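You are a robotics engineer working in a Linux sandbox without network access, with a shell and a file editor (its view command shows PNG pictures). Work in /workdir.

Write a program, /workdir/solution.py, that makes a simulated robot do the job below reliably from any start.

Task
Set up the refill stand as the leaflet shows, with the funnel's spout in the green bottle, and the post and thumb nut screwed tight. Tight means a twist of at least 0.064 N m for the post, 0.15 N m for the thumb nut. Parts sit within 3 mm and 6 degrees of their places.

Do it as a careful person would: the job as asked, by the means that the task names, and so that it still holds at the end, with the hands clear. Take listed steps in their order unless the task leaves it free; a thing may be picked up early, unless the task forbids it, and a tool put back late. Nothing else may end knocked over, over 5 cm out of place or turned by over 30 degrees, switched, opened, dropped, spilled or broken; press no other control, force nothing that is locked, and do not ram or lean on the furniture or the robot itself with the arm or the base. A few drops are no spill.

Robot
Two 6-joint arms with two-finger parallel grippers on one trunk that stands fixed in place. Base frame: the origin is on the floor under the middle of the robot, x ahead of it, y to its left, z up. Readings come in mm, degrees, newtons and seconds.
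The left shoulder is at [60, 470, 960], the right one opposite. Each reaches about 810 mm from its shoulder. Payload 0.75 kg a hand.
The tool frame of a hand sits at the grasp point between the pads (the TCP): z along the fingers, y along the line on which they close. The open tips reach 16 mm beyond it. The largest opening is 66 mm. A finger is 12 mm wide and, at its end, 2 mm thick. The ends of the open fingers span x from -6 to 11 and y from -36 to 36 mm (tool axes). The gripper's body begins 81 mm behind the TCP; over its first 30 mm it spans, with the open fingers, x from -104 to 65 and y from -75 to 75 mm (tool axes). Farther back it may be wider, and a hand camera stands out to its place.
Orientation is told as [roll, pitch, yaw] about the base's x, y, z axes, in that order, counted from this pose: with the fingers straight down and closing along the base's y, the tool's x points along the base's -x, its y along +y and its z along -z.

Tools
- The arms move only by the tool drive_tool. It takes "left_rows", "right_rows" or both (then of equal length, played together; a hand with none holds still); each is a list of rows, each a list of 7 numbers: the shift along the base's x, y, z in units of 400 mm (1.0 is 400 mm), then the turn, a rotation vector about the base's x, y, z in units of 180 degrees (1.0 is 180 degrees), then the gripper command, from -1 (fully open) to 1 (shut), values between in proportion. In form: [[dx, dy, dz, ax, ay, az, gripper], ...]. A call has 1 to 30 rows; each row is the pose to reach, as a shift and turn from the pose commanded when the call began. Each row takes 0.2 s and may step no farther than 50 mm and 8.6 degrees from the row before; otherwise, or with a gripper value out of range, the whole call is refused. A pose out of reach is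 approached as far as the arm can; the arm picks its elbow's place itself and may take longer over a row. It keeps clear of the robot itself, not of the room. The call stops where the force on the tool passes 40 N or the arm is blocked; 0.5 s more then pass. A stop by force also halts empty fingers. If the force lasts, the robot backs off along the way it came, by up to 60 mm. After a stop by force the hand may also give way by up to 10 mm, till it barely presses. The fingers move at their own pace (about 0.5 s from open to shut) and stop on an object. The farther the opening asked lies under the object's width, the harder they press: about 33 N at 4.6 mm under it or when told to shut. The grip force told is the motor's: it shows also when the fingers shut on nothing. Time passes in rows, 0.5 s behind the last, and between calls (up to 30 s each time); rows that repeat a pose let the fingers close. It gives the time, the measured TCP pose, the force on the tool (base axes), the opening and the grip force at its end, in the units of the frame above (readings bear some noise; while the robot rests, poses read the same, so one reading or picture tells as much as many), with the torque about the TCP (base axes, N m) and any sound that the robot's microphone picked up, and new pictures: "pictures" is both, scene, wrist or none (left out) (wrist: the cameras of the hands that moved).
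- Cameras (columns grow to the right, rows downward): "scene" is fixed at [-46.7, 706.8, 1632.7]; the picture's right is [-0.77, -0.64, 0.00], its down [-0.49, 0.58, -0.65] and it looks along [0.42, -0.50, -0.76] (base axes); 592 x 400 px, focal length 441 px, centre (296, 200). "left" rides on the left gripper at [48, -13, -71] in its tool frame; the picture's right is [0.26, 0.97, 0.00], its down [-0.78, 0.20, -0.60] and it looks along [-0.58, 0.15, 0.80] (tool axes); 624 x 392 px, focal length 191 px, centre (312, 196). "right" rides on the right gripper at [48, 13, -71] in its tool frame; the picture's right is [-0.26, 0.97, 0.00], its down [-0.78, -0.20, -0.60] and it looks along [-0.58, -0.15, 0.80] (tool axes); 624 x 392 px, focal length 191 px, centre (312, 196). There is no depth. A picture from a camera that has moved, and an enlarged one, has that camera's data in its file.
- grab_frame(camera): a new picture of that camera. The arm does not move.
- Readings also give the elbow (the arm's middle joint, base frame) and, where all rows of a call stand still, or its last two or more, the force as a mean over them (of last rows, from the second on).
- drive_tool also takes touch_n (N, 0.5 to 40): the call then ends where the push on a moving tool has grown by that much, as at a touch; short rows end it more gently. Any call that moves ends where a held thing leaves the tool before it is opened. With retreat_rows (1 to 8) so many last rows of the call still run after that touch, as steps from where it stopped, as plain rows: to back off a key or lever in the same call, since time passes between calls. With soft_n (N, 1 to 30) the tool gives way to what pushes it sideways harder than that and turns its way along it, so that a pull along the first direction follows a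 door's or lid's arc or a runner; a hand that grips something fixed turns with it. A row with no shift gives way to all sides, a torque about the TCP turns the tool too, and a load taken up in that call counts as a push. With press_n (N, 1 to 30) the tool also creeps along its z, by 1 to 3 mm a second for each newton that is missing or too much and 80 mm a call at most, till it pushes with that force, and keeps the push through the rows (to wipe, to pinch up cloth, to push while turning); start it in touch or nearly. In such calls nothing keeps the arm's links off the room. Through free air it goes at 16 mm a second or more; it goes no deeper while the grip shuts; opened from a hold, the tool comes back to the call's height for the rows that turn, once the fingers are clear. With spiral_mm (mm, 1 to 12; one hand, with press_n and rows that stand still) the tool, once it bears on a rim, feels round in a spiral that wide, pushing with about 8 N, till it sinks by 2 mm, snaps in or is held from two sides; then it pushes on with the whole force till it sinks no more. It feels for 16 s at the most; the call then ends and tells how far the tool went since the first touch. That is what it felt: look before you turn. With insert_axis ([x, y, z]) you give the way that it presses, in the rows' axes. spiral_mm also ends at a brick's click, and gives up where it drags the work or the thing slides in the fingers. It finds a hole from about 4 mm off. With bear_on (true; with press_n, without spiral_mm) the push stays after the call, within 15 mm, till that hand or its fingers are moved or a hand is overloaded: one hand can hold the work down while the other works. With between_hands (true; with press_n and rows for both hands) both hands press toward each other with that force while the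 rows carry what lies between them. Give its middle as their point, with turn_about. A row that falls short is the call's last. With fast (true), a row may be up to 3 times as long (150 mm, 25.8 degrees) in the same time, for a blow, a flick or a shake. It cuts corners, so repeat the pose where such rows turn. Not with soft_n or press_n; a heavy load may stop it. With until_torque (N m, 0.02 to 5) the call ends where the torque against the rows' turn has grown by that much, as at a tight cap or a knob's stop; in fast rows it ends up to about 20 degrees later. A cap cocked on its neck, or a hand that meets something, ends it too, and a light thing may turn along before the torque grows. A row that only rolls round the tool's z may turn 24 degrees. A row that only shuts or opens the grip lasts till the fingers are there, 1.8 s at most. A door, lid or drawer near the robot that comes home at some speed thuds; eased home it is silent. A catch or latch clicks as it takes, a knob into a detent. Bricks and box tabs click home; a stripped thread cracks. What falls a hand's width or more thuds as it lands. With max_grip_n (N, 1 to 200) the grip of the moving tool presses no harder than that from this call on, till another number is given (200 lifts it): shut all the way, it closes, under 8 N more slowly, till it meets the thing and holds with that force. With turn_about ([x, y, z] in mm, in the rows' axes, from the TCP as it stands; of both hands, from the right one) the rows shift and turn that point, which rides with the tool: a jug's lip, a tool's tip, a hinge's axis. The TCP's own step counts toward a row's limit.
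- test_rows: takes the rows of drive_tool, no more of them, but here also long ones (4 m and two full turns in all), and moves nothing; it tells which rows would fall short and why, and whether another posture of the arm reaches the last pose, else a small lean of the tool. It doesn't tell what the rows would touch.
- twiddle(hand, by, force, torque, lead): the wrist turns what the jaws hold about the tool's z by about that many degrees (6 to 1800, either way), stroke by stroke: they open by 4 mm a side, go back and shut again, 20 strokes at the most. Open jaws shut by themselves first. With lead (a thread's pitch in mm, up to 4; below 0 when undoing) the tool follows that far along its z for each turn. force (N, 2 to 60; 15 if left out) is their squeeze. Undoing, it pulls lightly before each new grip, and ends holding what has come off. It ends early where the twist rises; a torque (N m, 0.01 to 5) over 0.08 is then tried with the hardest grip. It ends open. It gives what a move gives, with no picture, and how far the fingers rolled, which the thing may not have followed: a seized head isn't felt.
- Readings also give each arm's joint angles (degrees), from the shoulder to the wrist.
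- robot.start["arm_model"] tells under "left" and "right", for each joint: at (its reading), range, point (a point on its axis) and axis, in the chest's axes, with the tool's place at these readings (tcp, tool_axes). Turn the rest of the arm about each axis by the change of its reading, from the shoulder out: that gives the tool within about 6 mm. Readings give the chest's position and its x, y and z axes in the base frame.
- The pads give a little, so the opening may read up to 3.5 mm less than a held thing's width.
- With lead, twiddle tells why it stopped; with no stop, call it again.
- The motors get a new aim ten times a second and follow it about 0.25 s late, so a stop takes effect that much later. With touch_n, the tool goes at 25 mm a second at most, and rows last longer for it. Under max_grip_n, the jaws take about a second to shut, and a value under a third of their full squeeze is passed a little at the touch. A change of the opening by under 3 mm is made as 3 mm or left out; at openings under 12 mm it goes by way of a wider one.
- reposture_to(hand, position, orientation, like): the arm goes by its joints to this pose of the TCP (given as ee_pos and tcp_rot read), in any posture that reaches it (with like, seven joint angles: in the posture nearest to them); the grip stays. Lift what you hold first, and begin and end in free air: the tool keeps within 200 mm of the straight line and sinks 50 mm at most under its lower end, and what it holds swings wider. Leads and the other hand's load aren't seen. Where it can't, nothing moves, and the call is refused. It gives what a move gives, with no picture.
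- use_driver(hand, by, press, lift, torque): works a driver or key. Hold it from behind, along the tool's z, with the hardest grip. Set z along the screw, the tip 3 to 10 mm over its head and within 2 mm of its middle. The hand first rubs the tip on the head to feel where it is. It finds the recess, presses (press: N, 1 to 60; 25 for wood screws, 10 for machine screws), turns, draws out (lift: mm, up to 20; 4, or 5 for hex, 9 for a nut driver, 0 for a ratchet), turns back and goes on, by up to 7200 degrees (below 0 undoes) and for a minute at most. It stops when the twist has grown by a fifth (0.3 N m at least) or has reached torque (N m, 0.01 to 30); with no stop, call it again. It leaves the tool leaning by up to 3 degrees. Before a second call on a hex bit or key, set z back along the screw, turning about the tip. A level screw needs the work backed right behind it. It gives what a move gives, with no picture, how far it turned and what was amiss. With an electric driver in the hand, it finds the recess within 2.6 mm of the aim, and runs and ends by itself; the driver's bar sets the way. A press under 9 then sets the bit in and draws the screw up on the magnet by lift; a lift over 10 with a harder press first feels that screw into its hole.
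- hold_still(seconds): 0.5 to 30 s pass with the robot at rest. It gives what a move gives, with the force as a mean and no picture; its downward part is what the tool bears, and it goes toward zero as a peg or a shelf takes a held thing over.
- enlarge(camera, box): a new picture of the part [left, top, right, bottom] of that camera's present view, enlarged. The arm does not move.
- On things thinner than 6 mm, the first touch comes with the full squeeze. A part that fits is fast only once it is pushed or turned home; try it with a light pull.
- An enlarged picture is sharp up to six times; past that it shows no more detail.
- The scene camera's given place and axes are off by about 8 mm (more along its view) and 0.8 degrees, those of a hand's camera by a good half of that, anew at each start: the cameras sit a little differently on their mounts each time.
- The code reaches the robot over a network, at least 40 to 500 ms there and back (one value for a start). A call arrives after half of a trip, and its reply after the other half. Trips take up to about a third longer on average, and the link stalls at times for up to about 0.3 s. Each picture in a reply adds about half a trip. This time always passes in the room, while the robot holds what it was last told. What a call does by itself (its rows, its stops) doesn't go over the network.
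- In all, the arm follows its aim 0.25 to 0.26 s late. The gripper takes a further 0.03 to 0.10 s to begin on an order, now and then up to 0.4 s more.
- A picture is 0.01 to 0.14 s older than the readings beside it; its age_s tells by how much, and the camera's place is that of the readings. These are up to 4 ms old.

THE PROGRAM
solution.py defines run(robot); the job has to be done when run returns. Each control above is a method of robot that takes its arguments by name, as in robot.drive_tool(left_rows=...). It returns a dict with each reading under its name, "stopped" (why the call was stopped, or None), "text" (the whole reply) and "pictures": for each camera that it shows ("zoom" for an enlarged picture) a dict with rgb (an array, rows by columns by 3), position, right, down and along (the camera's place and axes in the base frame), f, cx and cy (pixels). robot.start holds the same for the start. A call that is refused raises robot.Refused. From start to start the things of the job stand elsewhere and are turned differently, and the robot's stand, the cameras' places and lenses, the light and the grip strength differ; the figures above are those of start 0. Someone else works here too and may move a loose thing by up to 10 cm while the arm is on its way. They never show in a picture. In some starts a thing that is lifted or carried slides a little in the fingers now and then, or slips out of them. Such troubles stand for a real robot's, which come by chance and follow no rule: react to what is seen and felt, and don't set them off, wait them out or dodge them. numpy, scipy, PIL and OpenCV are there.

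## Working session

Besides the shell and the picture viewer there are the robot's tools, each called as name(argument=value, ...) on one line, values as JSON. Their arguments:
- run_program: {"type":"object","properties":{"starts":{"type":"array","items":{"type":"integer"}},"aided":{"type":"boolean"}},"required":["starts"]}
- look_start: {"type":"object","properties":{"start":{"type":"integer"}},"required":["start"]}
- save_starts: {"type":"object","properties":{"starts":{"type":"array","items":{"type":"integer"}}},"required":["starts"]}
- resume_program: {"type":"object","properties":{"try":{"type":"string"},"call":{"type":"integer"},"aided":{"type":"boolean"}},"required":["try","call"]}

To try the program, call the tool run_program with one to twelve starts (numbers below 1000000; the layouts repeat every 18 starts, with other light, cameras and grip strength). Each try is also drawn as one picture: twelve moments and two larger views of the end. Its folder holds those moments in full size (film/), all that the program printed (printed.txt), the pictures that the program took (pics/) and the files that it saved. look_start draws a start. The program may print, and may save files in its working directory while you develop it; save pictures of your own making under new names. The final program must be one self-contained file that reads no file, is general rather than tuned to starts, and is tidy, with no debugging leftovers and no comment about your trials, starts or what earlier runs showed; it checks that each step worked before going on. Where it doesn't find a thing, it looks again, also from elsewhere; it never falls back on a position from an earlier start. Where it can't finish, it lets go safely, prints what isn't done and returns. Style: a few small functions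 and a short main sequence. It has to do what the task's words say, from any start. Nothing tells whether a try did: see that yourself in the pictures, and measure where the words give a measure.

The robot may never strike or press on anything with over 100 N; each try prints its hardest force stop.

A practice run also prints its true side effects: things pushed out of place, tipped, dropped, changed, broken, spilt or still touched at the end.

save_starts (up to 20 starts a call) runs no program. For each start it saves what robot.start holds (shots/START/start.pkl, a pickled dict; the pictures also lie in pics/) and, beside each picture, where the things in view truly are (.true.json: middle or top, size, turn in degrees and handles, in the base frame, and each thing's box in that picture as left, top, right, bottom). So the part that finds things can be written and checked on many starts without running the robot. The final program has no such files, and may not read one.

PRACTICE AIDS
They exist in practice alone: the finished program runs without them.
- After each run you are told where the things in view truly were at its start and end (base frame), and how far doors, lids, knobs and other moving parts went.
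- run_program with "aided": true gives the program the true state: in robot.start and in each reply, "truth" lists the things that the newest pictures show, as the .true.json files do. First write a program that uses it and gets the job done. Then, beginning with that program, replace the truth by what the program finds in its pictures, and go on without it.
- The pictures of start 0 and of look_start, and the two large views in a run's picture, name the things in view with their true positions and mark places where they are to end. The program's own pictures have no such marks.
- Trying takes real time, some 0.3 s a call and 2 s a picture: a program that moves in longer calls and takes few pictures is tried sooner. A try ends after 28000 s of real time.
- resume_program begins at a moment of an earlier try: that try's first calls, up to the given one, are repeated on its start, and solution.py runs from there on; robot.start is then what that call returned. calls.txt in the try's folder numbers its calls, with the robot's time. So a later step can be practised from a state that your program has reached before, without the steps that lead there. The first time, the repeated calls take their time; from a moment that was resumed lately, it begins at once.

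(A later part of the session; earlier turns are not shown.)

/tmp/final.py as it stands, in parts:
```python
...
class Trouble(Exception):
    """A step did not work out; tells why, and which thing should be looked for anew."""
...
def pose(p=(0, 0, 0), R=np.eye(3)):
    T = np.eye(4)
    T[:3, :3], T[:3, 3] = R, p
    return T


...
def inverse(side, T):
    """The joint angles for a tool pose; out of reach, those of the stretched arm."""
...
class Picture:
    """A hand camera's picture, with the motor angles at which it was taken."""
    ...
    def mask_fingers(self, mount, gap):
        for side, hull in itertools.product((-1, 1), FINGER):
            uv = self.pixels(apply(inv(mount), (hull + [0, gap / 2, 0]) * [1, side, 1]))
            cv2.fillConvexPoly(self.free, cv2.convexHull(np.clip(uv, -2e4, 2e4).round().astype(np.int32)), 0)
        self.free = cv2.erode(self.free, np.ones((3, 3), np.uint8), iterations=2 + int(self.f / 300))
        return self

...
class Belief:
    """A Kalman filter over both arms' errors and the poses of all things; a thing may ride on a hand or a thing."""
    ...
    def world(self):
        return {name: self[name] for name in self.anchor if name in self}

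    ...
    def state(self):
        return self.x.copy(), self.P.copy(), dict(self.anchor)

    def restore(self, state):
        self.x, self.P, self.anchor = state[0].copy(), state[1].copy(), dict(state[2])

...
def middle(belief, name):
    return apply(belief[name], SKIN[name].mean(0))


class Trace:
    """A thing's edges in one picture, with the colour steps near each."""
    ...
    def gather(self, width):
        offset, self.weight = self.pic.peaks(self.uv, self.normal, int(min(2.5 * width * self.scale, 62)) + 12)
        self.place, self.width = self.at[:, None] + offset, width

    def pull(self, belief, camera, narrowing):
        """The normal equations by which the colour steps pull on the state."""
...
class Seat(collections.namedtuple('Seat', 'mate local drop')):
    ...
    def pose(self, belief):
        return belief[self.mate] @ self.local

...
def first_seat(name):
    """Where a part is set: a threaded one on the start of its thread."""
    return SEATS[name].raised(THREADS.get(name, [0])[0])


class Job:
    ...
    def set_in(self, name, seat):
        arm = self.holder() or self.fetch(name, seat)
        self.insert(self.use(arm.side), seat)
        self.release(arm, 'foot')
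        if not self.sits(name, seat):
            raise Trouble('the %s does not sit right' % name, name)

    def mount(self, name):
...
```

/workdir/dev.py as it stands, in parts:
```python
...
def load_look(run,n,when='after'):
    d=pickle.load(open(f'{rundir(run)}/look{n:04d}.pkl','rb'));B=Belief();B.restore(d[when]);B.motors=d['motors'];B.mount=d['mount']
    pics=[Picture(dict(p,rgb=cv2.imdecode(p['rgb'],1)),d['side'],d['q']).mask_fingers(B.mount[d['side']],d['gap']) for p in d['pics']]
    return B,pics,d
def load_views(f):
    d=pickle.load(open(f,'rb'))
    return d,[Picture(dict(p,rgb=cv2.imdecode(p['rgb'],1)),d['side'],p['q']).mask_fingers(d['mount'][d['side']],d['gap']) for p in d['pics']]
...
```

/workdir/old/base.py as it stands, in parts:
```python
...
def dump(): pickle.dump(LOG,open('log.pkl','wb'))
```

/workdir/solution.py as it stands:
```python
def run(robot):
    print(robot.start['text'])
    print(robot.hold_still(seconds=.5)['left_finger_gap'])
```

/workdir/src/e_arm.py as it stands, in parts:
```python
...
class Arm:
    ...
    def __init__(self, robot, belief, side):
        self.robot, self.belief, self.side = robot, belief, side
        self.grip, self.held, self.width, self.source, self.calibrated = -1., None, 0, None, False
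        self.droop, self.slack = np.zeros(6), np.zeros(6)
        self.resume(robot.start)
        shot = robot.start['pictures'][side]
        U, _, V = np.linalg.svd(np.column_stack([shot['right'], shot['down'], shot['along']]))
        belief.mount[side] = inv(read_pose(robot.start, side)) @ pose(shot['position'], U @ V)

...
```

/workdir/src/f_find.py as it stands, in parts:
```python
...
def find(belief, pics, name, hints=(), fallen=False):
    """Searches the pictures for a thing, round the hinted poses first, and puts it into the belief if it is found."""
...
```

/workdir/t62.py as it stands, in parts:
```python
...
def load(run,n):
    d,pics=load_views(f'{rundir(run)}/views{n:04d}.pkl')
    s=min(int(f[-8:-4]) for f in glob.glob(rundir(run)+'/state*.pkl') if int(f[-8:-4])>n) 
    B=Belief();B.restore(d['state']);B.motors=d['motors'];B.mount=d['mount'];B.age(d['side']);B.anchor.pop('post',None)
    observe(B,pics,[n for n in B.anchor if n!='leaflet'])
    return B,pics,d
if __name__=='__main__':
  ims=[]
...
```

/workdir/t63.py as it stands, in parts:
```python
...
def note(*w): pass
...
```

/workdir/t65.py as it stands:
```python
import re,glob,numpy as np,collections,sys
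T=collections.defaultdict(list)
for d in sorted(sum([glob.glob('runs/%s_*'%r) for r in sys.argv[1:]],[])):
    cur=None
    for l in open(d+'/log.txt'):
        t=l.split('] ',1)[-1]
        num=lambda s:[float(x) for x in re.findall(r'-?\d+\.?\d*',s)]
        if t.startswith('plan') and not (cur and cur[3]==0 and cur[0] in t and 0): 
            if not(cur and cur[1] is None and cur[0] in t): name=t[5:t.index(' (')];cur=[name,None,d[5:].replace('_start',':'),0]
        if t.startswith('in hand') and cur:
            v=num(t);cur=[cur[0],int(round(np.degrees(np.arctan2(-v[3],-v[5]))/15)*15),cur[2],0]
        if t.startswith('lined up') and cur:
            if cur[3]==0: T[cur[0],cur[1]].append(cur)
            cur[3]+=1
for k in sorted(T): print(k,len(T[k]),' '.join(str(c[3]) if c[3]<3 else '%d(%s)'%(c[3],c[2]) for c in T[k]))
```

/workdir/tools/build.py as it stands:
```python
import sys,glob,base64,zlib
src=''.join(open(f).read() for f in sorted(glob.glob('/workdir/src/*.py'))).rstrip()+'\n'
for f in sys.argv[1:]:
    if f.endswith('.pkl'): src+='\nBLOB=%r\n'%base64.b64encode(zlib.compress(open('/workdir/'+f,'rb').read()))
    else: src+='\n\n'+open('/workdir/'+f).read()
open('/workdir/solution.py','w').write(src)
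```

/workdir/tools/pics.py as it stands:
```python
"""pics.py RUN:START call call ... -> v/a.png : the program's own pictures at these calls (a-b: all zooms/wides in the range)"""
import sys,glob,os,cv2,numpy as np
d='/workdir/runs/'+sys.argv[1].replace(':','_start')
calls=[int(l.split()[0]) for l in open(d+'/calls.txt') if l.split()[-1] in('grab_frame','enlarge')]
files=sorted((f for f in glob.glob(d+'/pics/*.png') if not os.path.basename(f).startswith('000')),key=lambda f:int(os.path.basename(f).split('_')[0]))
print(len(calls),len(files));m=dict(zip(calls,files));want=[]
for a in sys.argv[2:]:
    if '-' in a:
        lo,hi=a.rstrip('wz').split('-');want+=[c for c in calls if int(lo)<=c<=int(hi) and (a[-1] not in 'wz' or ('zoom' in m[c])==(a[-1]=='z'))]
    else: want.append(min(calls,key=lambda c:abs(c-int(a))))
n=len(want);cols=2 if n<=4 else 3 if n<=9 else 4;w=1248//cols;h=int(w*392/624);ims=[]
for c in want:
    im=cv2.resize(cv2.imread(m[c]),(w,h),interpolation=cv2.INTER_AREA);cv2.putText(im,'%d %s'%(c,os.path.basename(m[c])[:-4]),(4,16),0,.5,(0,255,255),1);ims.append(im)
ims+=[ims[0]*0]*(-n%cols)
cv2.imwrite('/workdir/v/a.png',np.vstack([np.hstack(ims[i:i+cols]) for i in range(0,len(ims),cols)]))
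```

```bash
cd /workdir && cat dev.py | head -80; ls runs | tail -40 | tr '\n' ' '; nproc; df -h /workdir | tail -1
```

```text
import pickle,sys,json,glob,time
for _f in sorted(glob.glob('/workdir/src/*.py')): exec(compile(open(_f).read(),_f,'exec'))
np.set_printoptions(precision=2,suppress=True,linewidth=170)
SH={'stand foot':'foot','spacer sleeve':'sleeve','ring arm':'ring arm','bottle cup':'cup','refill bottle':'bottle','funnel lid':'lid','thumb nut':'thumb nut','post board':'post board','funnel board':'funnel board','funnel':'funnel','post':'post','strainer':'strainer','refill stand leaflet':'leaflet'}
def truth_pose(t):
    if 'leaflet' in t['name']:
        R=rz(t['yaw']+90);return pose(np.r_[t['centre'][:2],750]+R@[-94,0,0],R@ry(29))
    R=rz(t['yaw']);off=np.array([43.5 if t['name']=='ring arm' else 0,0,t['size'][2]/2])
    p=np.array(t['centre'])-R@off
    if not t['tilt']: p[2]=t['foot_top_z'][0]
    return pose(p,R)
def draw(pic,cam,world,sc=2,names=None):
    im=cv2.resize(pic.rgb,None,fx=sc,fy=sc,interpolation=cv2.INTER_CUBIC)
    for n in names or world:
        e,_=visible_edges(pic,cam,n,world)
        for uv,o in zip(pic.pixels(apply(inv(cam)@world[n],e[:,:3])),e[:,9]):
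            cv2.circle(im,tuple(((uv+.5)*sc*16-8).round().astype(int).tolist()),10,(255,0,255) if o else (0,255,255),-1,cv2.LINE_AA,4)
    return im
def save(path,ims,cols=2):
    h=max(i.shape[0] for i in ims);w=max(i.shape[1] for i in ims)
    M=np.zeros((h*((len(ims)+cols-1)//cols),w*cols,3),np.uint8)
    for k,i in enumerate(ims): M[k//cols*h:k//cols*h+i.shape[0],k%cols*w:k%cols*w+i.shape[1]]=i
    cv2.imwrite(path,M[...,::-1])
def loadpic(f):
    d=json.load(open(f[:-4]+'.json'));d['rgb']=cv2.imread(f)[...,::-1].copy();return Picture(d)
SURVEY=(18,20,22,23,24,26,29,31,33,34)
def survey_log(s): return pickle.load(open(f'/workdir/runs/013_start{s}/log.pkl','rb'))
def layout(s):
    TR={}
    for f in glob.glob(f'/workdir/shots/{s%18}/pics/*.true.json'):
        d=json.load(open(f));d=d if isinstance(d,list) else d.get('things') or list(d.values())[0]
        for t in d:
            if t['name'] in SH and 'size' in t: TR[SH[t['name']]]=t
    return TR
def rundir(run): return sorted(glob.glob(f'/workdir/runs/{run.replace(":","_start")}*'),key=len)[0]
def load_look(run,n,when='after'):
    d=pickle.load(open(f'{rundir(run)}/look{n:04d}.pkl','rb'));B=Belief();B.restore(d[when]);B.motors=d['motors'];B.mount=d['mount']
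    pics=[Picture(dict(p,rgb=cv2.imdecode(p['rgb'],1)),d['side'],d['q']).mask_fingers(B.mount[d['side']],d['gap']) for p in d['pics']]
    return B,pics,d
def load_views(f):
    d=pickle.load(open(f,'rb'))
    return d,[Picture(dict(p,rgb=cv2.imdecode(p['rgb'],1)),d['side'],p['q']).mask_fingers(d['mount'][d['side']],d['gap']) for p in d['pics']]
def ideal(s,parts=True):
    B=Belief();TR=layout(s)
    for n,t in TR.items():
        if n in BOARDS+('leaflet',) or parts: B.put(n,truth_pose(t),[1]*6)
    for side in SHOULDER: B.motors[side]=inverse(side,parking(side))
    return B
def seat_of(B,name):
    mate,x,z,_=SEATS[name];return B[mate]@pose([x,0,z])
def ideal(s,parts=True):
    B=Belief();TR=layout(s)
    if s%18==0: TR['funnel board']=dict(name='funnel board',centre=[440,185,781],yaw=-90,size=[210,210,62],tilt=0,foot_top_z=[750])
    for n,t in TR.items():
        if n in BOARDS+('leaflet',) or parts: B.put(n,truth_pose(t),[1]*6)
    for side in SHOULDER: B.motors[side]=inverse(side,parking(side))
    return B
031_start86 031_start88 031_start89 032_start57 033_start57 034_start57 034_start66 034_start75 034_start81 035_start57 036_start66 036_start75 036_start81 037_start100 037_start101 037_start90 037_start91 037_start92 037_start93 037_start94 037_start95 037_start96 037_start97 037_start98 037_start99 038_start99 039_start100 040_start102 040_start103 040_start104 040_start105 040_start106 040_start107 040_start108 040_start109 040_start110 040_start111 040_start112 040_start113 041_start104 2
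/dev/vda        252G   19G   63G  23% /
```

```bash
cd /workdir && cat > t67.py <<'EOF'
from dev import *
import random,os
def evidence(belief,pics,name):
    total=0;world=belief.world();n=0
    for pic in pics:
        camera=belief.camera(pic);t=Trace(belief,pic,name,world,camera)
        if len(t.e)>5:
            t.gather(0.4);t.pull(belief,camera,0.5);total+=(t.found-.5).sum();n+=len(t.e)
    return total,n
def both(B,pics,name):
    st=B.state();out=[]
    for flip in (0,1):
        T=B[name]@pose(np.ptp(SKIN[name][:,2])*UP,ry(180)) if flip else B[name]
        B.put(name,T,[1.5,1.5,1.5,1.5,1.5,1.5],B.anchor[name][0])
        sc=fit(B,pics,[name],3).get(name,0);out+=[sc,*evidence(B,pics,name)];B.restore(st)
    return out
if __name__=='__main__':
  random.seed(1)
  fs=sorted(glob.glob('runs/037_*/views*.pkl'))
  for f in fs:
    d,pics=load_views(f)
    looks=sorted(glob.glob(os.path.dirname(f)+'/state*.pkl'));n=int(f[-8:-4])
    later=[l for l in looks if int(l[-8:-4])>=n]
    if not later or d['side']!='left': continue
    st=pickle.load(open(later[0],'rb'));B=Belief();B.__dict__.update(st['belief'])
    if int(later[0][-8:-4])-n>3: continue
    for name in 'cup','strainer':
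        if name in B: print(f[5:],name,np.array(both(B,pics,name)))
EOF
export OMP_NUM_THREADS=1; time python3 t67.py
```

```text
037_start100/views0954.pkl cup [  0.84  46.42 178.     0.84  29.48 123.  ]
037_start100/views0954.pkl strainer [  0.82  29.61 106.     0.57  17.12 151.  ]
037_start101/views0050.pkl cup [  0.79  86.04 369.     0.82  58.96 198.  ]
037_start101/views0050.pkl strainer [  0.76  17.1  129.     0.63   6.56  96.  ]
037_start99/views0944.pkl cup [  0.84  50.92 180.     0.84  32.13 120.  ]
037_start99/views0944.pkl strainer [  0.82  28.05 104.     0.54   9.04 169.  ]
real	0m5.059s
user	0m3.969s
sys	0m0.379s
```

```bash
cd /workdir && cat > t68.py <<'EOF'
from t67 import *
res={}
for run in sorted(glob.glob('runs/037_*')+glob.glob('runs/031_*')):
    vs=sorted(glob.glob(run+'/views*.pkl'));sts=sorted(glob.glob(run+'/state*.pkl'))
    d,pics=load_views(vs[0]);st=pickle.load(open(sts[0],'rb'));B=Belief();B.__dict__.update(st['belief'])
    for name in 'cup','strainer':
        if name in B: res.setdefault(('far',name),[]).append(both(B,pics[:3],name))
    ls=sorted(glob.glob(run+'/look*.pkl'));random.seed(0);random.shuffle(ls);cnt=collections.Counter()
    for l in ls:
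        if sum(cnt.values())>=8: break
        B,pics,d=load_look(run[5:],int(l[-8:-4]))
        for name in 'cup','strainer':
            if name in B and cnt[name]<4 and norm(middle(B,name)-B[d['side']][:3,3])<75 and not any(B.anchor[n][0]=='foot' and SEATS[n].mate==name or B.anchor[n][0] in SIDES and n!=name for n in SEATS if n in B):
                cnt[name]+=1;res.setdefault(('near',name),[]).append(both(B,pics,name))
pickle.dump(res,open('/tmp/res.pkl','wb'))
for k,v in res.items():
    v=np.array(v);dif=v[:,1]-v[:,4];print(k,len(v),'diff pct',np.percentile(dif,[0,5,25,50,100]),'share diff',np.percentile(v[:,0]-v[:,3],[0,5,25,50,100]))
    print(v[np.argsort(dif)[:3]])
EOF
export OMP_NUM_THREADS=1; time python3 t68.py
```

```text
('far', 'cup') 24 diff pct [ 8.28  8.67 17.89 25.71 35.59] share diff [-0.06 -0.04 -0.02 -0.    0.02]
[[  0.81  26.24 106.     0.82  17.96  66.  ]
 [  0.79  30.54 120.     0.8   22.22  79.  ]
 [  0.79  30.9  113.     0.78  20.21  74.  ]]
('far', 'strainer') 24 diff pct [ 0.65 16.12 22.9  35.81 55.75] share diff [-0.03  0.02  0.05  0.11  0.23]
[[  0.75  26.75 166.     0.78  26.09 118.  ]
 [  0.75  45.09 219.     0.69  29.33 179.  ]
 [  0.72  39.68 191.     0.7   21.51 149.  ]]
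('near', 'cup') 96 diff pct [-212.78  106.41  130.5   152.99  270.56] share diff [-0.04 -0.02 -0.01 -0.    0.22]
[[   0.19 -437.29 1165.      0.22 -224.52  694.  ]
 [   0.85  123.37  394.      0.85   58.31  208.  ]
 [   0.83  187.76  897.      0.84   98.98  452.  ]]
('near', 'strainer') 92 diff pct [175.51 214.06 243.1  270.82 411.93] share diff [0.05 0.11 0.23 0.27 0.4 ]
[[   0.81  145.7   528.      0.65  -29.81  533.  ]
 [   0.81  174.95  973.      0.68  -22.75  577.  ]
 [   0.77  240.35 1183.      0.63   32.02  656.  ]]
real	1m58.002s
user	1m50.610s
sys	0m3.759s
```

```bash
cd /workdir && cat > t69.py <<'EOF'
from t67 import *
d='runs/040_start104'
calls=[int(l.split()[0]) for l in open(d+'/calls.txt') if l.split()[-1] in('grab_frame','enlarge')]
files=sorted((f for f in glob.glob(d+'/pics/*.png') if not os.path.basename(f).startswith('000')),key=lambda f:int(os.path.basename(f).split('_')[0]))
m=dict(zip(calls,files));mount=pickle.load(open(sorted(glob.glob('runs/037_start99/look*'))[-1],'rb'))['mount']
def load(c,side):
    j=json.load(open(m[c][:-4]+'.json'));j['rgb']=cv2.imread(m[c])[...,::-1].copy()
    U,_,V=np.linalg.svd(np.column_stack([j['right'],j['down'],j['along']]));C=pose(j['position'],U@V)
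    return Picture(j,side,inverse(side,C@inv(mount[side]))).mask_fingers(mount[side],66)
seq=[c for c in calls if c>600 and 'zoom' not in m[c] and c+1 not in m]
print(seq[:40])
def test(cs,side):
    B=Belief();B.mount=mount;pics=[load(c,side) for c in cs];B.motors={s:pics[0].motors for s in SIDES}
    B.P[:]=np.diag(np.diag(B.P))
    if not find(B,pics[:1] if len(cs)==2 else pics,'foot'): print('no foot');return
    B.put('cup',SEATS['cup'].pose(B)@pose(24*UP,ry(180)),[2,2,1,1,1,1],'foot');print(cs,fit(B,pics,['foot','cup']),np.array(both(B,pics,'cup')))
test([607,608],'right')
for c in seq[:60:3]:
    side='left' if 'left' in m[c] else 'right'
    test([c],side)
EOF
export OMP_NUM_THREADS=1; time python3 t69.py 2>&1 | sed 's/np.float64//g' | cut -c1-200
```

```text
[951, 954, 957, 1125, 1128, 1131, 1299, 1302, 1305, 1465, 1468, 1471, 1639, 1642, 1645, 1805, 1808, 1811]
[607, 608] {'foot': (0.6008912486989412), 'cup': (0.027508131568858403)} [   0.03  -84.99  209.      0.02 -163.74  377.  ]
[951] {'foot': (0.8521962582428871)} [ 0.    7.77 25.    0.    1.42 40.  ]
[1125] {'foot': (0.8554735423720381)} [ 0.    4.59 21.    0.   -0.13 31.  ]
[1299] {'foot': (0.8363225555731433)} [ 0.    5.14 20.    0.   -0.36 30.  ]
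[1465] {'foot': (0.8352336936493724)} [ 0.    6.18 20.    0.    0.17 30.  ]
[1639] {'foot': (0.8637976514388583)} [ 0.    5.55 19.    0.   -0.27 28.  ]
[1805] {'foot': (0.8490386747694342)} [ 0.    6.32 21.    0.    0.79 36.  ]
real	0m6.147s
user	0m5.997s
sys	0m0.126s
```

```bash
cd /workdir && cat > e.py <<'EOF'
from tools.sub import sub
sub('d','''def likeness(belief, scores, name, unseen=0):''','''def evidence(belief, pics, name):
    """How many more of a thing's edge points, inner ones too, are found in the pictures than are missed."""
    total = 0
    for pic in pics:
        trace = Trace(belief, pic, name, belief.world(), belief.camera(pic))
        if len(trace.e):
            trace.gather(0.4)
            trace.pull(belief, belief.camera(pic), 0.5)
            total += (trace.found - 0.5).sum()
    return total


def turn_over(belief, name):
    T = belief[name] @ pose(SKIN[name][:, 2].max() * UP, ry(180))
    belief.put(name, T, np.full(6, 1.5), belief.anchor[name][0])


def proves_flipped(belief, pics, name):
    """The cup and the strainer have much the same outline either way up; turns one over if its inner edges say so."""
    if name in ('cup', 'strainer'):
        start, before = belief.state(), evidence(belief, pics, name)
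        turn_over(belief, name)
        if fit(belief, pics, [name], 3).get(name, 0) > SURE and evidence(belief, pics, name) > before + 2:
            note('FLIPPED', name, before, evidence(belief, pics, name))
            return True
        belief.restore(start)
    return False


def likeness(belief, scores, name, unseen=0):''')
sub('f','''    belief.restore(best[1] or start)
''','''    belief.restore(best[1] or start)
    if best[1] and fallen:
        proves_flipped(belief, pics, name)
''')
sub('h','''                    raise Trouble('the %s is not where it was' % n, n)
''','''                    raise Trouble('the %s is not where it was' % n, n)
        if place is None and proves_flipped(belief, arm.pics, name):
            raise Trouble('the %s is the other way up' % name, name)
''')
sub('h','''        name = 'thumb nut'
        self.belief.put(name, self.belief[name] @ pose(14 * UP, ry(180)), [1, 1, 1, 1, 1, 1], 'foot')
        self.set_in(name, first_seat(name))
''','''        turn_over(self.belief, 'thumb nut')
        self.set_in('thumb nut', first_seat('thumb nut'))
''')
EOF
python3 e.py; cat > tools/gaps.py <<'EOF'
import sys
L=[l.split() for l in open('/workdir/runs/%s/calls.txt'%sys.argv[1].replace(':','_start'))]
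prev=0
for l in L:
    try: t=float(l[1])
    except: continue
    if t-prev>7: print(l[0],round(t-prev),end=' | ')
    prev=t
print()
EOF
for s in 103 107 108 109; do python3 tools/gaps.py 040:$s; done
```

```text
42 31 | 93 8 | 120 8 | 174 7 | 254 8 | 273 8 | 450 8 | 514 8 | 538 8 | 560 31 | 637 7 | 638 7 | 657 20 | 707 8 | 726 8 | 984 8 | 1301 8 | 1331 9 | 1348 8 | 
41 33 | 106 8 | 161 12 | 180 7 | 439 8 | 529 12 | 578 31 | 594 13 | 609 28 | 626 27 | 638 14 | 891 7 | 926 10 | 
41 31 | 68 7 | 112 9 | 146 7 | 197 7 | 218 8 | 423 7 | 483 8 | 501 8 | 522 8 | 540 8 | 570 12 | 619 9 | 875 7 | 894 8 | 962 7 | 
41 31 | 299 7 | 318 7 | 384 10 | 403 8 | 425 7 | 443 7 | 467 10 | 511 7 | 720 8 | 846 11 | 903 12 | 
```

```bash
cd /workdir && python3 tools/pics.py 040:103 1060-1200z | head -2; python3 - <<'EOF'
L=[l.split() for l in open('/workdir/runs/040_start103/calls.txt')]
print(' '.join('%s%s'%(l[0] if int(l[0])%10==0 else '',l[3][0]) for l in L[1000:1360]))
EOF
```

```text
357 357
g e d h g e d h g 1010e d d d d d d d h g 1020e d h g e d d d d d 1030d d d d d d h g e d 1040h g e d d d d d d d 1050d d d d h g e d h g 1060e d d d d d d d d d 1070d d d d h g e d h g 1080e d d d d d d d h g 1090e d h g e d d d d d 1100d d d d d d d d h g 1110e d h g e d d d d d 1120d d d h g e d h g e 1130d d d d d d d d d d 1140d d d h g e h h d d 1150h g e d h g e d d d 1160d d d d d d h g e d 1170h g e d d d d d d d 1180d h g e d h g e d d 1190d d d d d d d d d d 1200d d h g e d h g e d 1210d d d d d h g e d h 1220g e d d d d d d d d 1230d d d d d h g e d h 1240g e d d d d d d d d 1250d d d d d h g e d h 1260g e d d d d d d d d 1270d d d d d h g e d h 1280g e d d d d d d d d 1290d d d d d h g e h h 1300d d d h g e d h g e 1310d d d h g e d d d h 1320g e d h g d h g d h 1330g d h g e d h g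 e d 1340d d d h d h g e d h 1350g e d h g e d d d d 1360d
```

View /workdir/v/a.png

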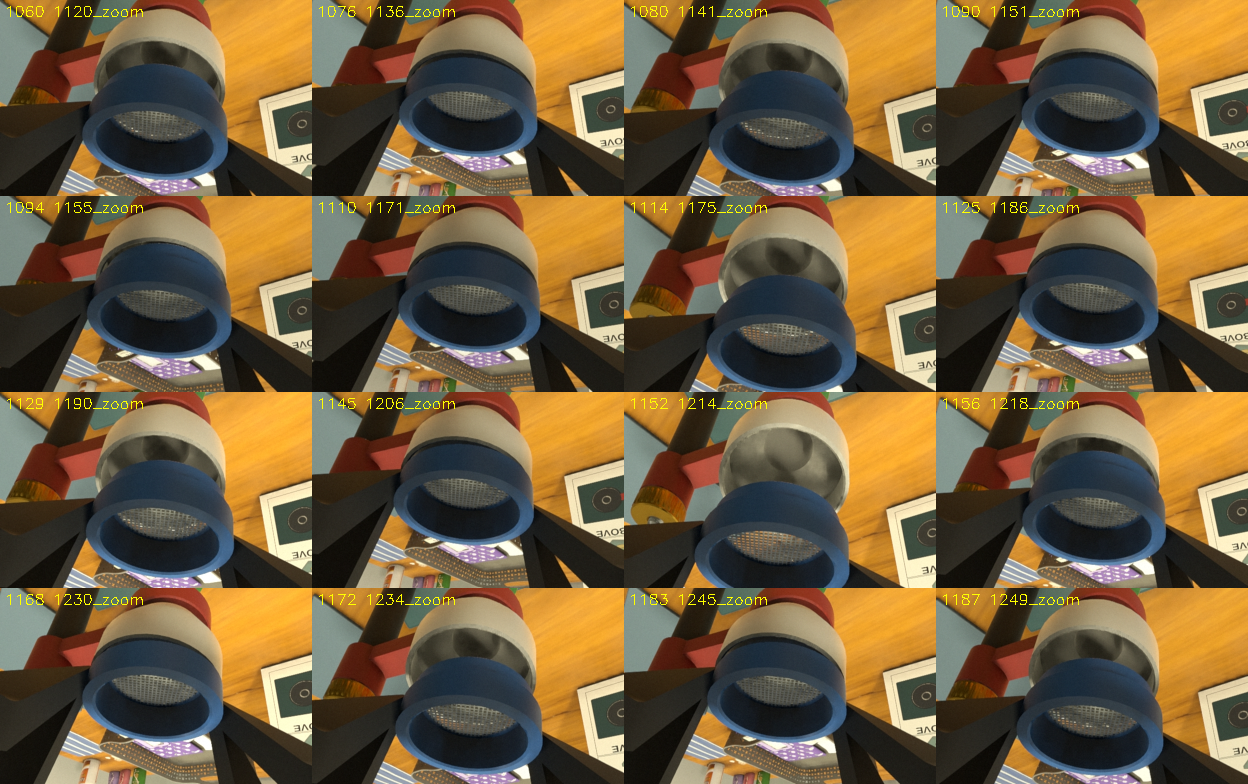

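```bash
cd /workdir && python3 tools/build.py devlog.py
```

```text
(no output)
```

run_program(starts=[103,104,107,108,114,115,116,117], aided=true)

```text
start 103: the program ran to its end; ended at 1548 s after 1107 calls; force stops 0; side effects: none; picture: runs/042_start103/film.png
truly, at the start (base frame, mm): stand foot middle [477.0, -136.0, 765.0], turned -70.0 degrees; spacer sleeve middle [511.0, -402.0, 815.0], turned -85.0 degrees; ring arm middle [444.0, -447.0, 771.0], turned 101.0 degrees; bottle cup middle [383.0, 210.0, 768.0], turned 119.0 degrees; refill bottle middle [604.0, 197.0, 769.0], turned 103.0 degrees; funnel middle [547.0, 23.0, 798.0], turned 141.0 degrees; strainer middle [456.0, 12.0, 766.0], turned -26.0 degrees; funnel lid middle [476.0, 111.0, 770.0], turned 84.0 degrees; post middle [501.0, -303.0, 839.0], turned -85.0 degrees; thumb nut middle [377.0, -461.0, 761.0], turned -39.0 degrees; funnel board middle [452.0, 121.0, 781.0], turned -89.0 degrees; post board middle [441.0, -354.0, 775.0], turned -85.0 degrees; refill stand leaflet middle [737.0, 96.0, 883.0], turned -97.0 degrees
truly, at the end (base frame, mm): stand foot middle [394.0, -115.0, 765.0], turned 61.0 degrees; spacer sleeve middle [370.0, -158.0, 825.0], turned 33.0 degrees; ring arm middle [391.0, -121.0, 899.0], turned 61.0 degrees; bottle cup middle [407.0, -91.0, 772.0], turned 7.0 degrees; refill bottle middle [408.0, -91.0, 810.0], turned 4.0 degrees; funnel middle [408.0, -91.0, 886.0], turned 74.0 degrees; strainer middle [408.0, -91.0, 928.0], turned -35.0 degrees; funnel lid middle [409.0, -92.0, 946.0], turned -36.0 degrees; post middle [370.0, -158.0, 849.0], turned 117.0 degrees; thumb nut middle [370.0, -158.0, 921.0], turned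 -54.0 degrees; post board middle [440.0, -354.0, 775.0], turned -84.0 degrees
truly, parts that move: hand lotion flip lid turns from 0 (shut) to 150 (open) degrees: -0 at the start, -0 to -0 on the way, -0 at the end; foot talc flip lid turns from 0 (shut) to 150 (open) degrees: -0 at the start, -0 to -0 on the way, -0 at the end
Trying again: the foot is not where it was.
The stand is set up.

start 104: the program ran to its end; ended at 1379 s after 1035 calls; force stops 0; side effects: none; picture: runs/042_start104/film.png
truly, at the start (base frame, mm): stand foot middle [426.0, -72.0, 765.0], turned -89.0 degrees; spacer sleeve middle [398.0, -397.0, 815.0], turned -94.0 degrees; ring arm middle [327.0, -257.0, 771.0], turned 22.0 degrees; bottle cup middle [266.0, 199.0, 768.0], turned -74.0 degrees; refill bottle middle [412.0, 262.0, 802.0], turned -107.0 degrees; funnel middle [464.0, 108.0, 798.0], turned -170.0 degrees; strainer middle [372.0, 82.0, 766.0], turned 66.0 degrees; funnel lid middle [344.0, 161.0, 770.0], turned -74.0 degrees; post middle [405.0, -298.0, 839.0], turned -94.0 degrees; thumb nut middle [448.0, -320.0, 762.0], turned 169.0 degrees; funnel board middle [347.0, 162.0, 781.0], turned -74.0 degrees; refill stand leaflet middle [626.0, 133.0, 883.0], turned -87.0 degrees; post board middle [337.0, -338.0, 775.0], turned -94.0 degrees; crumpled wet wipe middle [594.0, -226.0, 762.0], its own corners [[528.0, -187.0, 778.0], [560.0, -263.0, 753.0], [630.0, -280.0, 770.0], [619.0, -183.0, 753.0]], 54% lying open
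truly, at the end (base frame, mm): stand foot middle [331.0, -71.0, 765.0], turned 174.0 degrees; spacer sleeve middle [380.0, -77.0, 825.0], turned -80.0 degrees; ring arm middle [337.0, -72.0, 899.0], turned 174.0 degrees; bottle cup middle [303.0, -68.0, 772.0], turned -163.0 degrees; refill bottle middle [303.0, -69.0, 810.0], turned 12.0 degrees; funnel middle [303.0, -68.0, 886.0], turned 89.0 degrees; strainer middle [304.0, -68.0, 928.0], turned 111.0 degrees; funnel lid middle [304.0, -68.0, 946.0], turned -126.0 degrees; post middle [380.0, -77.0, 849.0], turned 115.0 degrees; thumb nut middle [380.0, -76.0, 921.0], turned 124.0 degrees; post board middle [336.0, -338.0, 775.0], turned -94.0 degrees; funnel board middle [347.0, 162.0, 781.0], turned -74.0 degrees
Trying again: the right arm was stopped.
The stand is set up.

start 107: the program ran to its end; ended at 1362 s after 1024 calls; force stops 0; side effects: none; picture: runs/042_start107/film.png
truly, at the start (base frame, mm): stand foot middle [436.0, -14.0, 765.0], turned -23.0 degrees; spacer sleeve middle [448.0, -311.0, 815.0], turned -99.0 degrees; ring arm middle [315.0, -341.0, 770.0], turned -29.0 degrees; bottle cup middle [323.0, 316.0, 768.0], turned 81.0 degrees; refill bottle middle [459.0, 305.0, 802.0], turned -105.0 degrees; funnel middle [507.0, 165.0, 770.0], turned -106.0 degrees; strainer middle [352.0, 115.0, 766.0], turned 110.0 degrees; funnel lid middle [378.0, 225.0, 770.0], turned -88.0 degrees; post middle [464.0, -213.0, 839.0], turned -99.0 degrees; thumb nut middle [512.0, -189.0, 762.0], turned -86.0 degrees; funnel board middle [382.0, 225.0, 781.0], turned -88.0 degrees; post board middle [392.0, -247.0, 775.0], turned -99.0 degrees; refill stand leaflet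 middle [692.0, 123.0, 883.0], turned -91.0 degrees
truly, at the end (base frame, mm): stand foot middle [363.0, -16.0, 765.0], turned 46.0 degrees; spacer sleeve middle [328.0, -52.0, 825.0], turned 39.0 degrees; ring arm middle [358.0, -21.0, 899.0], turned 45.0 degrees; bottle cup middle [383.0, 4.0, 772.0], turned 126.0 degrees; refill bottle middle [383.0, 3.0, 810.0], turned -30.0 degrees; funnel middle [383.0, 3.0, 886.0], turned 155.0 degrees; strainer middle [383.0, 2.0, 928.0], turned 157.0 degrees; funnel lid middle [383.0, 2.0, 946.0], turned 157.0 degrees; post middle [328.0, -52.0, 849.0], turned 69.0 degrees; thumb nut middle [328.0, -52.0, 921.0], turned 4.0 degrees; post board middle [392.0, -247.0, 775.0], turned -99.0 degrees; funnel board middle [381.0, 225.0, 781.0], turned -88.0 degrees
truly, parts that move: foot talc flip lid turns from 0 (shut) to 150 (open) degrees: -0 at the start, -0 to -0 on the way, -0 at the end
Trying again: no hand can bring the thumb nut to its place.
Trying again: the thumb nut is not where it was.
Trying again: the right arm was stopped.
The stand is set up.

start 108: the program ran to its end; ended at 1314 s after 1017 calls; force stops 0; side effects: none; picture: runs/042_start108/film.png
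truly, at the start (base frame, mm): stand foot middle [476.0, -78.0, 765.0], turned -34.0 degrees; spacer sleeve middle [511.0, -396.0, 815.0], turned -101.0 degrees; ring arm middle [440.0, -267.0, 771.0], turned -13.0 degrees; bottle cup middle [358.0, 284.0, 767.0], turned 124.0 degrees; refill bottle middle [444.0, 252.0, 802.0], turned 10.0 degrees; funnel middle [495.0, 86.0, 798.0], turned 38.0 degrees; strainer middle [523.0, 261.0, 766.0], turned 59.0 degrees; funnel lid middle [364.0, 82.0, 770.0], turned -75.0 degrees; post middle [530.0, -298.0, 839.0], turned -101.0 degrees; thumb nut middle [350.0, -367.0, 763.0], turned 123.0 degrees; funnel board middle [446.0, 177.0, 781.0], turned -85.0 degrees; post board middle [458.0, -330.0, 775.0], turned -101.0 degrees; refill stand leaflet middle [731.0, 194.0, 883.0], turned -80.0 degrees
truly, at the end (base frame, mm): stand foot middle [428.0, -48.0, 765.0], turned 48.0 degrees; spacer sleeve middle [395.0, -85.0, 825.0], turned 49.0 degrees; ring arm middle [424.0, -53.0, 899.0], turned 48.0 degrees; bottle cup middle [447.0, -27.0, 772.0], turned 148.0 degrees; refill bottle middle [448.0, -28.0, 810.0], turned -157.0 degrees; funnel middle [447.0, -28.0, 886.0], turned 37.0 degrees; strainer middle [447.0, -28.0, 928.0], turned -25.0 degrees; funnel lid middle [446.0, -27.0, 946.0], turned -18.0 degrees; post middle [395.0, -85.0, 849.0], turned 46.0 degrees; thumb nut middle [395.0, -85.0, 921.0], turned 123.0 degrees; post board middle [458.0, -330.0, 775.0], turned -101.0 degrees
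truly, parts that move: hand lotion flip lid turns from 0 (shut) to 150 (open) degrees: -0 at the start, -0 to -0 on the way, -0 at the end
The stand is set up.

start 114: the program ran to its end; ended at 1362 s after 1045 calls; force stops 0; side effects: none; picture: runs/042_start114/film.png
truly, at the start (base frame, mm): stand foot middle [364.0, -51.0, 765.0], turned 91.0 degrees; spacer sleeve middle [421.0, -344.0, 815.0], turned -81.0 degrees; ring arm middle [302.0, -418.0, 769.0], turned -40.0 degrees; bottle cup middle [280.0, 263.0, 768.0], turned 48.0 degrees; refill bottle middle [501.0, 253.0, 769.0], turned 84.0 degrees; funnel middle [409.0, 163.0, 798.0], turned 128.0 degrees; strainer middle [243.0, 137.0, 766.0], turned 92.0 degrees; funnel lid middle [319.0, 177.0, 770.0], turned -93.0 degrees; post middle [406.0, -245.0, 839.0], turned -81.0 degrees; thumb nut middle [255.0, -247.0, 763.0], turned 34.0 degrees; post board middle [348.0, -299.0, 775.0], turned -81.0 degrees; funnel board middle [323.0, 177.0, 781.0], turned -93.0 degrees; crumpled wet wipe middle [594.0, -226.0, 762.0], its own corners [[528.0, -187.0, 778.0], [560.0, -263.0, 753.0], [630.0, -280.0, 770.0], [619.0, -183.0, 753.0]], 54% lying open; refill stand leaflet middle [629.0, 109.0, 883.0], turned -98.0 degrees; fresh wet wipe middle [639.0, -341.0, 760.0], its own corners [[564.0, -323.0, 760.0], [564.0, -360.0, 760.0], [714.0, -360.0, 760.0], [714.0, -322.0, 760.0]], 65% lying open; pack of wet wipes middle [640.0, -342.0, 759.0]
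truly, at the end (base frame, mm): stand foot middle [363.0, -53.0, 765.0], turned 89.0 degrees; spacer sleeve middle [362.0, -103.0, 825.0], turned -145.0 degrees; ring arm middle [362.0, -60.0, 899.0], turned 89.0 degrees; bottle cup middle [364.0, -25.0, 772.0], turned -71.0 degrees; refill bottle middle [364.0, -25.0, 810.0], turned -15.0 degrees; funnel middle [363.0, -26.0, 886.0], turned 21.0 degrees; strainer middle [363.0, -26.0, 928.0], turned 146.0 degrees; funnel lid middle [363.0, -27.0, 946.0], turned 173.0 degrees; post middle [362.0, -103.0, 849.0], turned -54.0 degrees; thumb nut middle [362.0, -103.0, 921.0], turned -101.0 degrees; post board middle [348.0, -299.0, 775.0], turned -81.0 degrees; funnel board middle [323.0, 177.0, 781.0], turned -93.0 degrees
truly, parts that move: hand lotion flip lid turns from 0 (shut) to 150 (open) degrees: -0 at the start, -0 to -0 on the way, -0 at the end; foot talc flip lid turns from 0 (shut) to 150 (open) degrees: -0 at the start, -0 to -0 on the way, -0 at the end
The stand is set up.

start 115: the program ran to its end; ended at 1190 s after 945 calls; force stops 0; side effects: none; picture: runs/042_start115/film.png
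truly, at the start (base frame, mm): stand foot middle [491.0, -38.0, 765.0], turned 31.0 degrees; spacer sleeve middle [558.0, -328.0, 815.0], turned -89.0 degrees; ring arm middle [456.0, -349.0, 771.0], turned -172.0 degrees; bottle cup middle [433.0, 317.0, 768.0], turned 169.0 degrees; refill bottle middle [512.0, 332.0, 802.0], turned 34.0 degrees; funnel middle [561.0, 135.0, 798.0], turned -158.0 degrees; strainer middle [403.0, 114.0, 765.0], turned 91.0 degrees; funnel lid middle [481.0, 231.0, 770.0], turned -86.0 degrees; post middle [556.0, -228.0, 839.0], turned -89.0 degrees; thumb nut middle [392.0, -178.0, 762.0], turned 5.0 degrees; post board middle [492.0, -274.0, 775.0], turned -89.0 degrees; funnel board middle [485.0, 231.0, 781.0], turned -86.0 degrees
truly, at the end (base frame, mm): stand foot middle [453.0, -65.0, 765.0], turned 56.0 degrees; spacer sleeve middle [425.0, -106.0, 825.0], turned 27.0 degrees; ring arm middle [449.0, -70.0, 899.0], turned 56.0 degrees; bottle cup middle [469.0, -42.0, 772.0], turned 18.0 degrees; refill bottle middle [469.0, -42.0, 810.0], turned 101.0 degrees; funnel middle [469.0, -42.0, 886.0], turned 95.0 degrees; strainer middle [468.0, -43.0, 928.0], turned 74.0 degrees; funnel lid middle [468.0, -43.0, 946.0], turned 157.0 degrees; post middle [425.0, -106.0, 849.0], turned -115.0 degrees; thumb nut middle [425.0, -106.0, 921.0], turned -58.0 degrees; post board middle [490.0, -275.0, 775.0], turned -89.0 degrees
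The stand is set up.

start 116: the program ran to its end; ended at 1165 s after 879 calls; force stops 0; side effects: none; picture: runs/042_start116/film.png
truly, at the start (base frame, mm): stand foot middle [362.0, -122.0, 765.0], turned 131.0 degrees; spacer sleeve middle [414.0, -421.0, 815.0], turned -79.0 degrees; ring arm middle [337.0, -426.0, 771.0], turned 88.0 degrees; bottle cup middle [258.0, 226.0, 768.0], turned -14.0 degrees; refill bottle middle [477.0, 240.0, 769.0], turned 99.0 degrees; funnel middle [486.0, 133.0, 768.0], turned 24.0 degrees; strainer middle [322.0, 61.0, 766.0], turned -80.0 degrees; funnel lid middle [324.0, 148.0, 770.0], turned -80.0 degrees; post middle [396.0, -323.0, 839.0], turned -79.0 degrees; thumb nut middle [413.0, -373.0, 763.0], turned -153.0 degrees; post board middle [340.0, -379.0, 775.0], turned -79.0 degrees; crumpled wet wipe middle [594.0, -276.0, 762.0], its own corners [[528.0, -237.0, 778.0], [560.0, -313.0, 753.0], [630.0, -330.0, 770.0], [619.0, -233.0, 753.0]], 54% lying open; fresh wet wipe middle [640.0, -391.0, 760.0], its own corners [[564.0, -372.0, 760.0], [565.0, -410.0, 760.0], [715.0, -410.0, 760.0], [714.0, -372.0, 760.0]], 65% lying open; pack of wet wipes middle [640.0, -392.0, 759.0]; plastic basket middle [673.0, -343.0, 788.0], turned -90.0 degrees; funnel board middle [327.0, 149.0, 781.0], turned -80.0 degrees
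truly, at the end (base frame, mm): stand foot middle [363.0, -124.0, 765.0], turned 131.0 degrees; spacer sleeve middle [396.0, -161.0, 825.0], turned 59.0 degrees; ring arm middle [367.0, -128.0, 899.0], turned 132.0 degrees; bottle cup middle [345.0, -103.0, 772.0], turned 157.0 degrees; refill bottle middle [346.0, -103.0, 810.0], turned -141.0 degrees; funnel middle [345.0, -103.0, 886.0], turned -93.0 degrees; strainer middle [345.0, -104.0, 928.0], turned -120.0 degrees; funnel lid middle [346.0, -103.0, 946.0], turned 49.0 degrees; post middle [396.0, -161.0, 849.0], turned -102.0 degrees; thumb nut middle [396.0, -161.0, 921.0], turned 107.0 degrees; post board middle [340.0, -379.0, 775.0], turned -79.0 degrees; funnel board middle [327.0, 149.0, 781.0], turned -80.0 degrees
truly, parts that move: foot talc flip lid turns from 0 (shut) to 150 (open) degrees: -0 at the start, -0 to -0 on the way, -0 at the end
Trying again: the lid is not where it was.
The stand is set up.

start 117: the program ran to its end; ended at 1260 s after 937 calls; force stops 0; side effects: none; picture: runs/042_start117/film.png
truly, at the start (base frame, mm): stand foot middle [442.0, 4.0, 765.0], turned 23.0 degrees; spacer sleeve middle [484.0, -263.0, 815.0], turned -80.0 degrees; ring arm middle [402.0, -301.0, 771.0], turned 129.0 degrees; bottle cup middle [319.0, 319.0, 768.0], turned 95.0 degrees; refill bottle middle [497.0, 308.0, 802.0], turned -87.0 degrees; funnel middle [442.0, 223.0, 798.0], turned -155.0 degrees; strainer middle [337.0, 132.0, 766.0], turned -90.0 degrees; funnel lid middle [315.0, 223.0, 770.0], turned -89.0 degrees; post middle [467.0, -165.0, 839.0], turned -80.0 degrees; thumb nut middle [308.0, -268.0, 762.0], turned 180.0 degrees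; post board middle [411.0, -220.0, 775.0], turned -80.0 degrees; funnel board middle [385.0, 223.0, 781.0], turned -96.0 degrees; crumpled wet wipe middle [644.0, -176.0, 762.0], its own corners [[578.0, -137.0, 778.0], [610.0, -213.0, 753.0], [680.0, -230.0, 770.0], [669.0, -133.0, 753.0]], 54% lying open
truly, at the end (base frame, mm): stand foot middle [389.0, -8.0, 765.0], turned 46.0 degrees; spacer sleeve middle [355.0, -44.0, 825.0], turned 110.0 degrees; ring arm middle [384.0, -13.0, 899.0], turned 46.0 degrees; bottle cup middle [409.0, 12.0, 772.0], turned -52.0 degrees; refill bottle middle [409.0, 11.0, 810.0], turned -94.0 degrees; funnel middle [409.0, 12.0, 886.0], turned 99.0 degrees; strainer middle [409.0, 12.0, 928.0], turned -157.0 degrees; funnel lid middle [409.0, 12.0, 946.0], turned -176.0 degrees; post middle [354.0, -44.0, 849.0], turned -21.0 degrees; thumb nut middle [354.0, -44.0, 921.0], turned 34.0 degrees; funnel board middle [385.0, 223.0, 781.0], turned -96.0 degrees; post board middle [410.0, -220.0, 775.0], turned -80.0 degrees
truly, parts that move: hand lotion flip lid turns from 0 (shut) to 150 (open) degrees: -0 at the start, -0 to -0 on the way, -0 at the end
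Trying again: the right arm was stopped.
The stand is set up.
```

```bash
cd /workdir; python3 t65.py 042 2>&1 | tail -40; grep -h "FLIPPED" runs/042*/log.txt | head; grep -H TROUBLE runs/042*/log.txt | cut -c6-150
```

```text
('bottle', 0) 3 1 1 1
('bottle', 15) 4 1 1 1 1
('bottle', 30) 1 1
('cup', -30) 3 1 1 1
('cup', 0) 2 1 1
('cup', 15) 3 1 1 1
('funnel', -75) 2 1 1
('funnel', 15) 3 1 1 1
('funnel', 30) 1 1
('funnel', 45) 2 1 1
('lid', 15) 4 1 1 1 1
('lid', 30) 1 1
('lid', 45) 3 1 1 1
('post', 0) 7 1 2 1 1 2 1 4(042:117)
('post', 15) 1 1
('ring arm', 0) 7 1 1 1 1 1 1 1
('ring arm', 15) 1 1
('sleeve', 0) 4 1 1 1 1
('sleeve', 15) 4 1 1 1 1
('strainer', 15) 5 1 1 1 1 1
('strainer', 30) 3 1 1 1
('thumb nut', -60) 1 1
('thumb nut', 0) 3 1 6(042:114) 1
('thumb nut', 15) 4 1 1 1 1
042_start103/log.txt:[47 94s 298r] TROUBLE the foot is not where it was foot
042_start104/log.txt:[413 541s 799r] TROUBLE the right arm was stopped None
042_start107/log.txt:[565 722s 1093r] TROUBLE no hand can bring the thumb nut to its place thumb nut
042_start107/log.txt:[602 819s 1186r] TROUBLE the thumb nut is not where it was thumb nut
042_start107/log.txt:[641 879s 1254r] TROUBLE the right arm was stopped None
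042_start116/log.txt:[801 1049s 1682r] TROUBLE the lid is not where it was lid
042_start117/log.txt:[110 185s 402r] TROUBLE the right arm was stopped None
```

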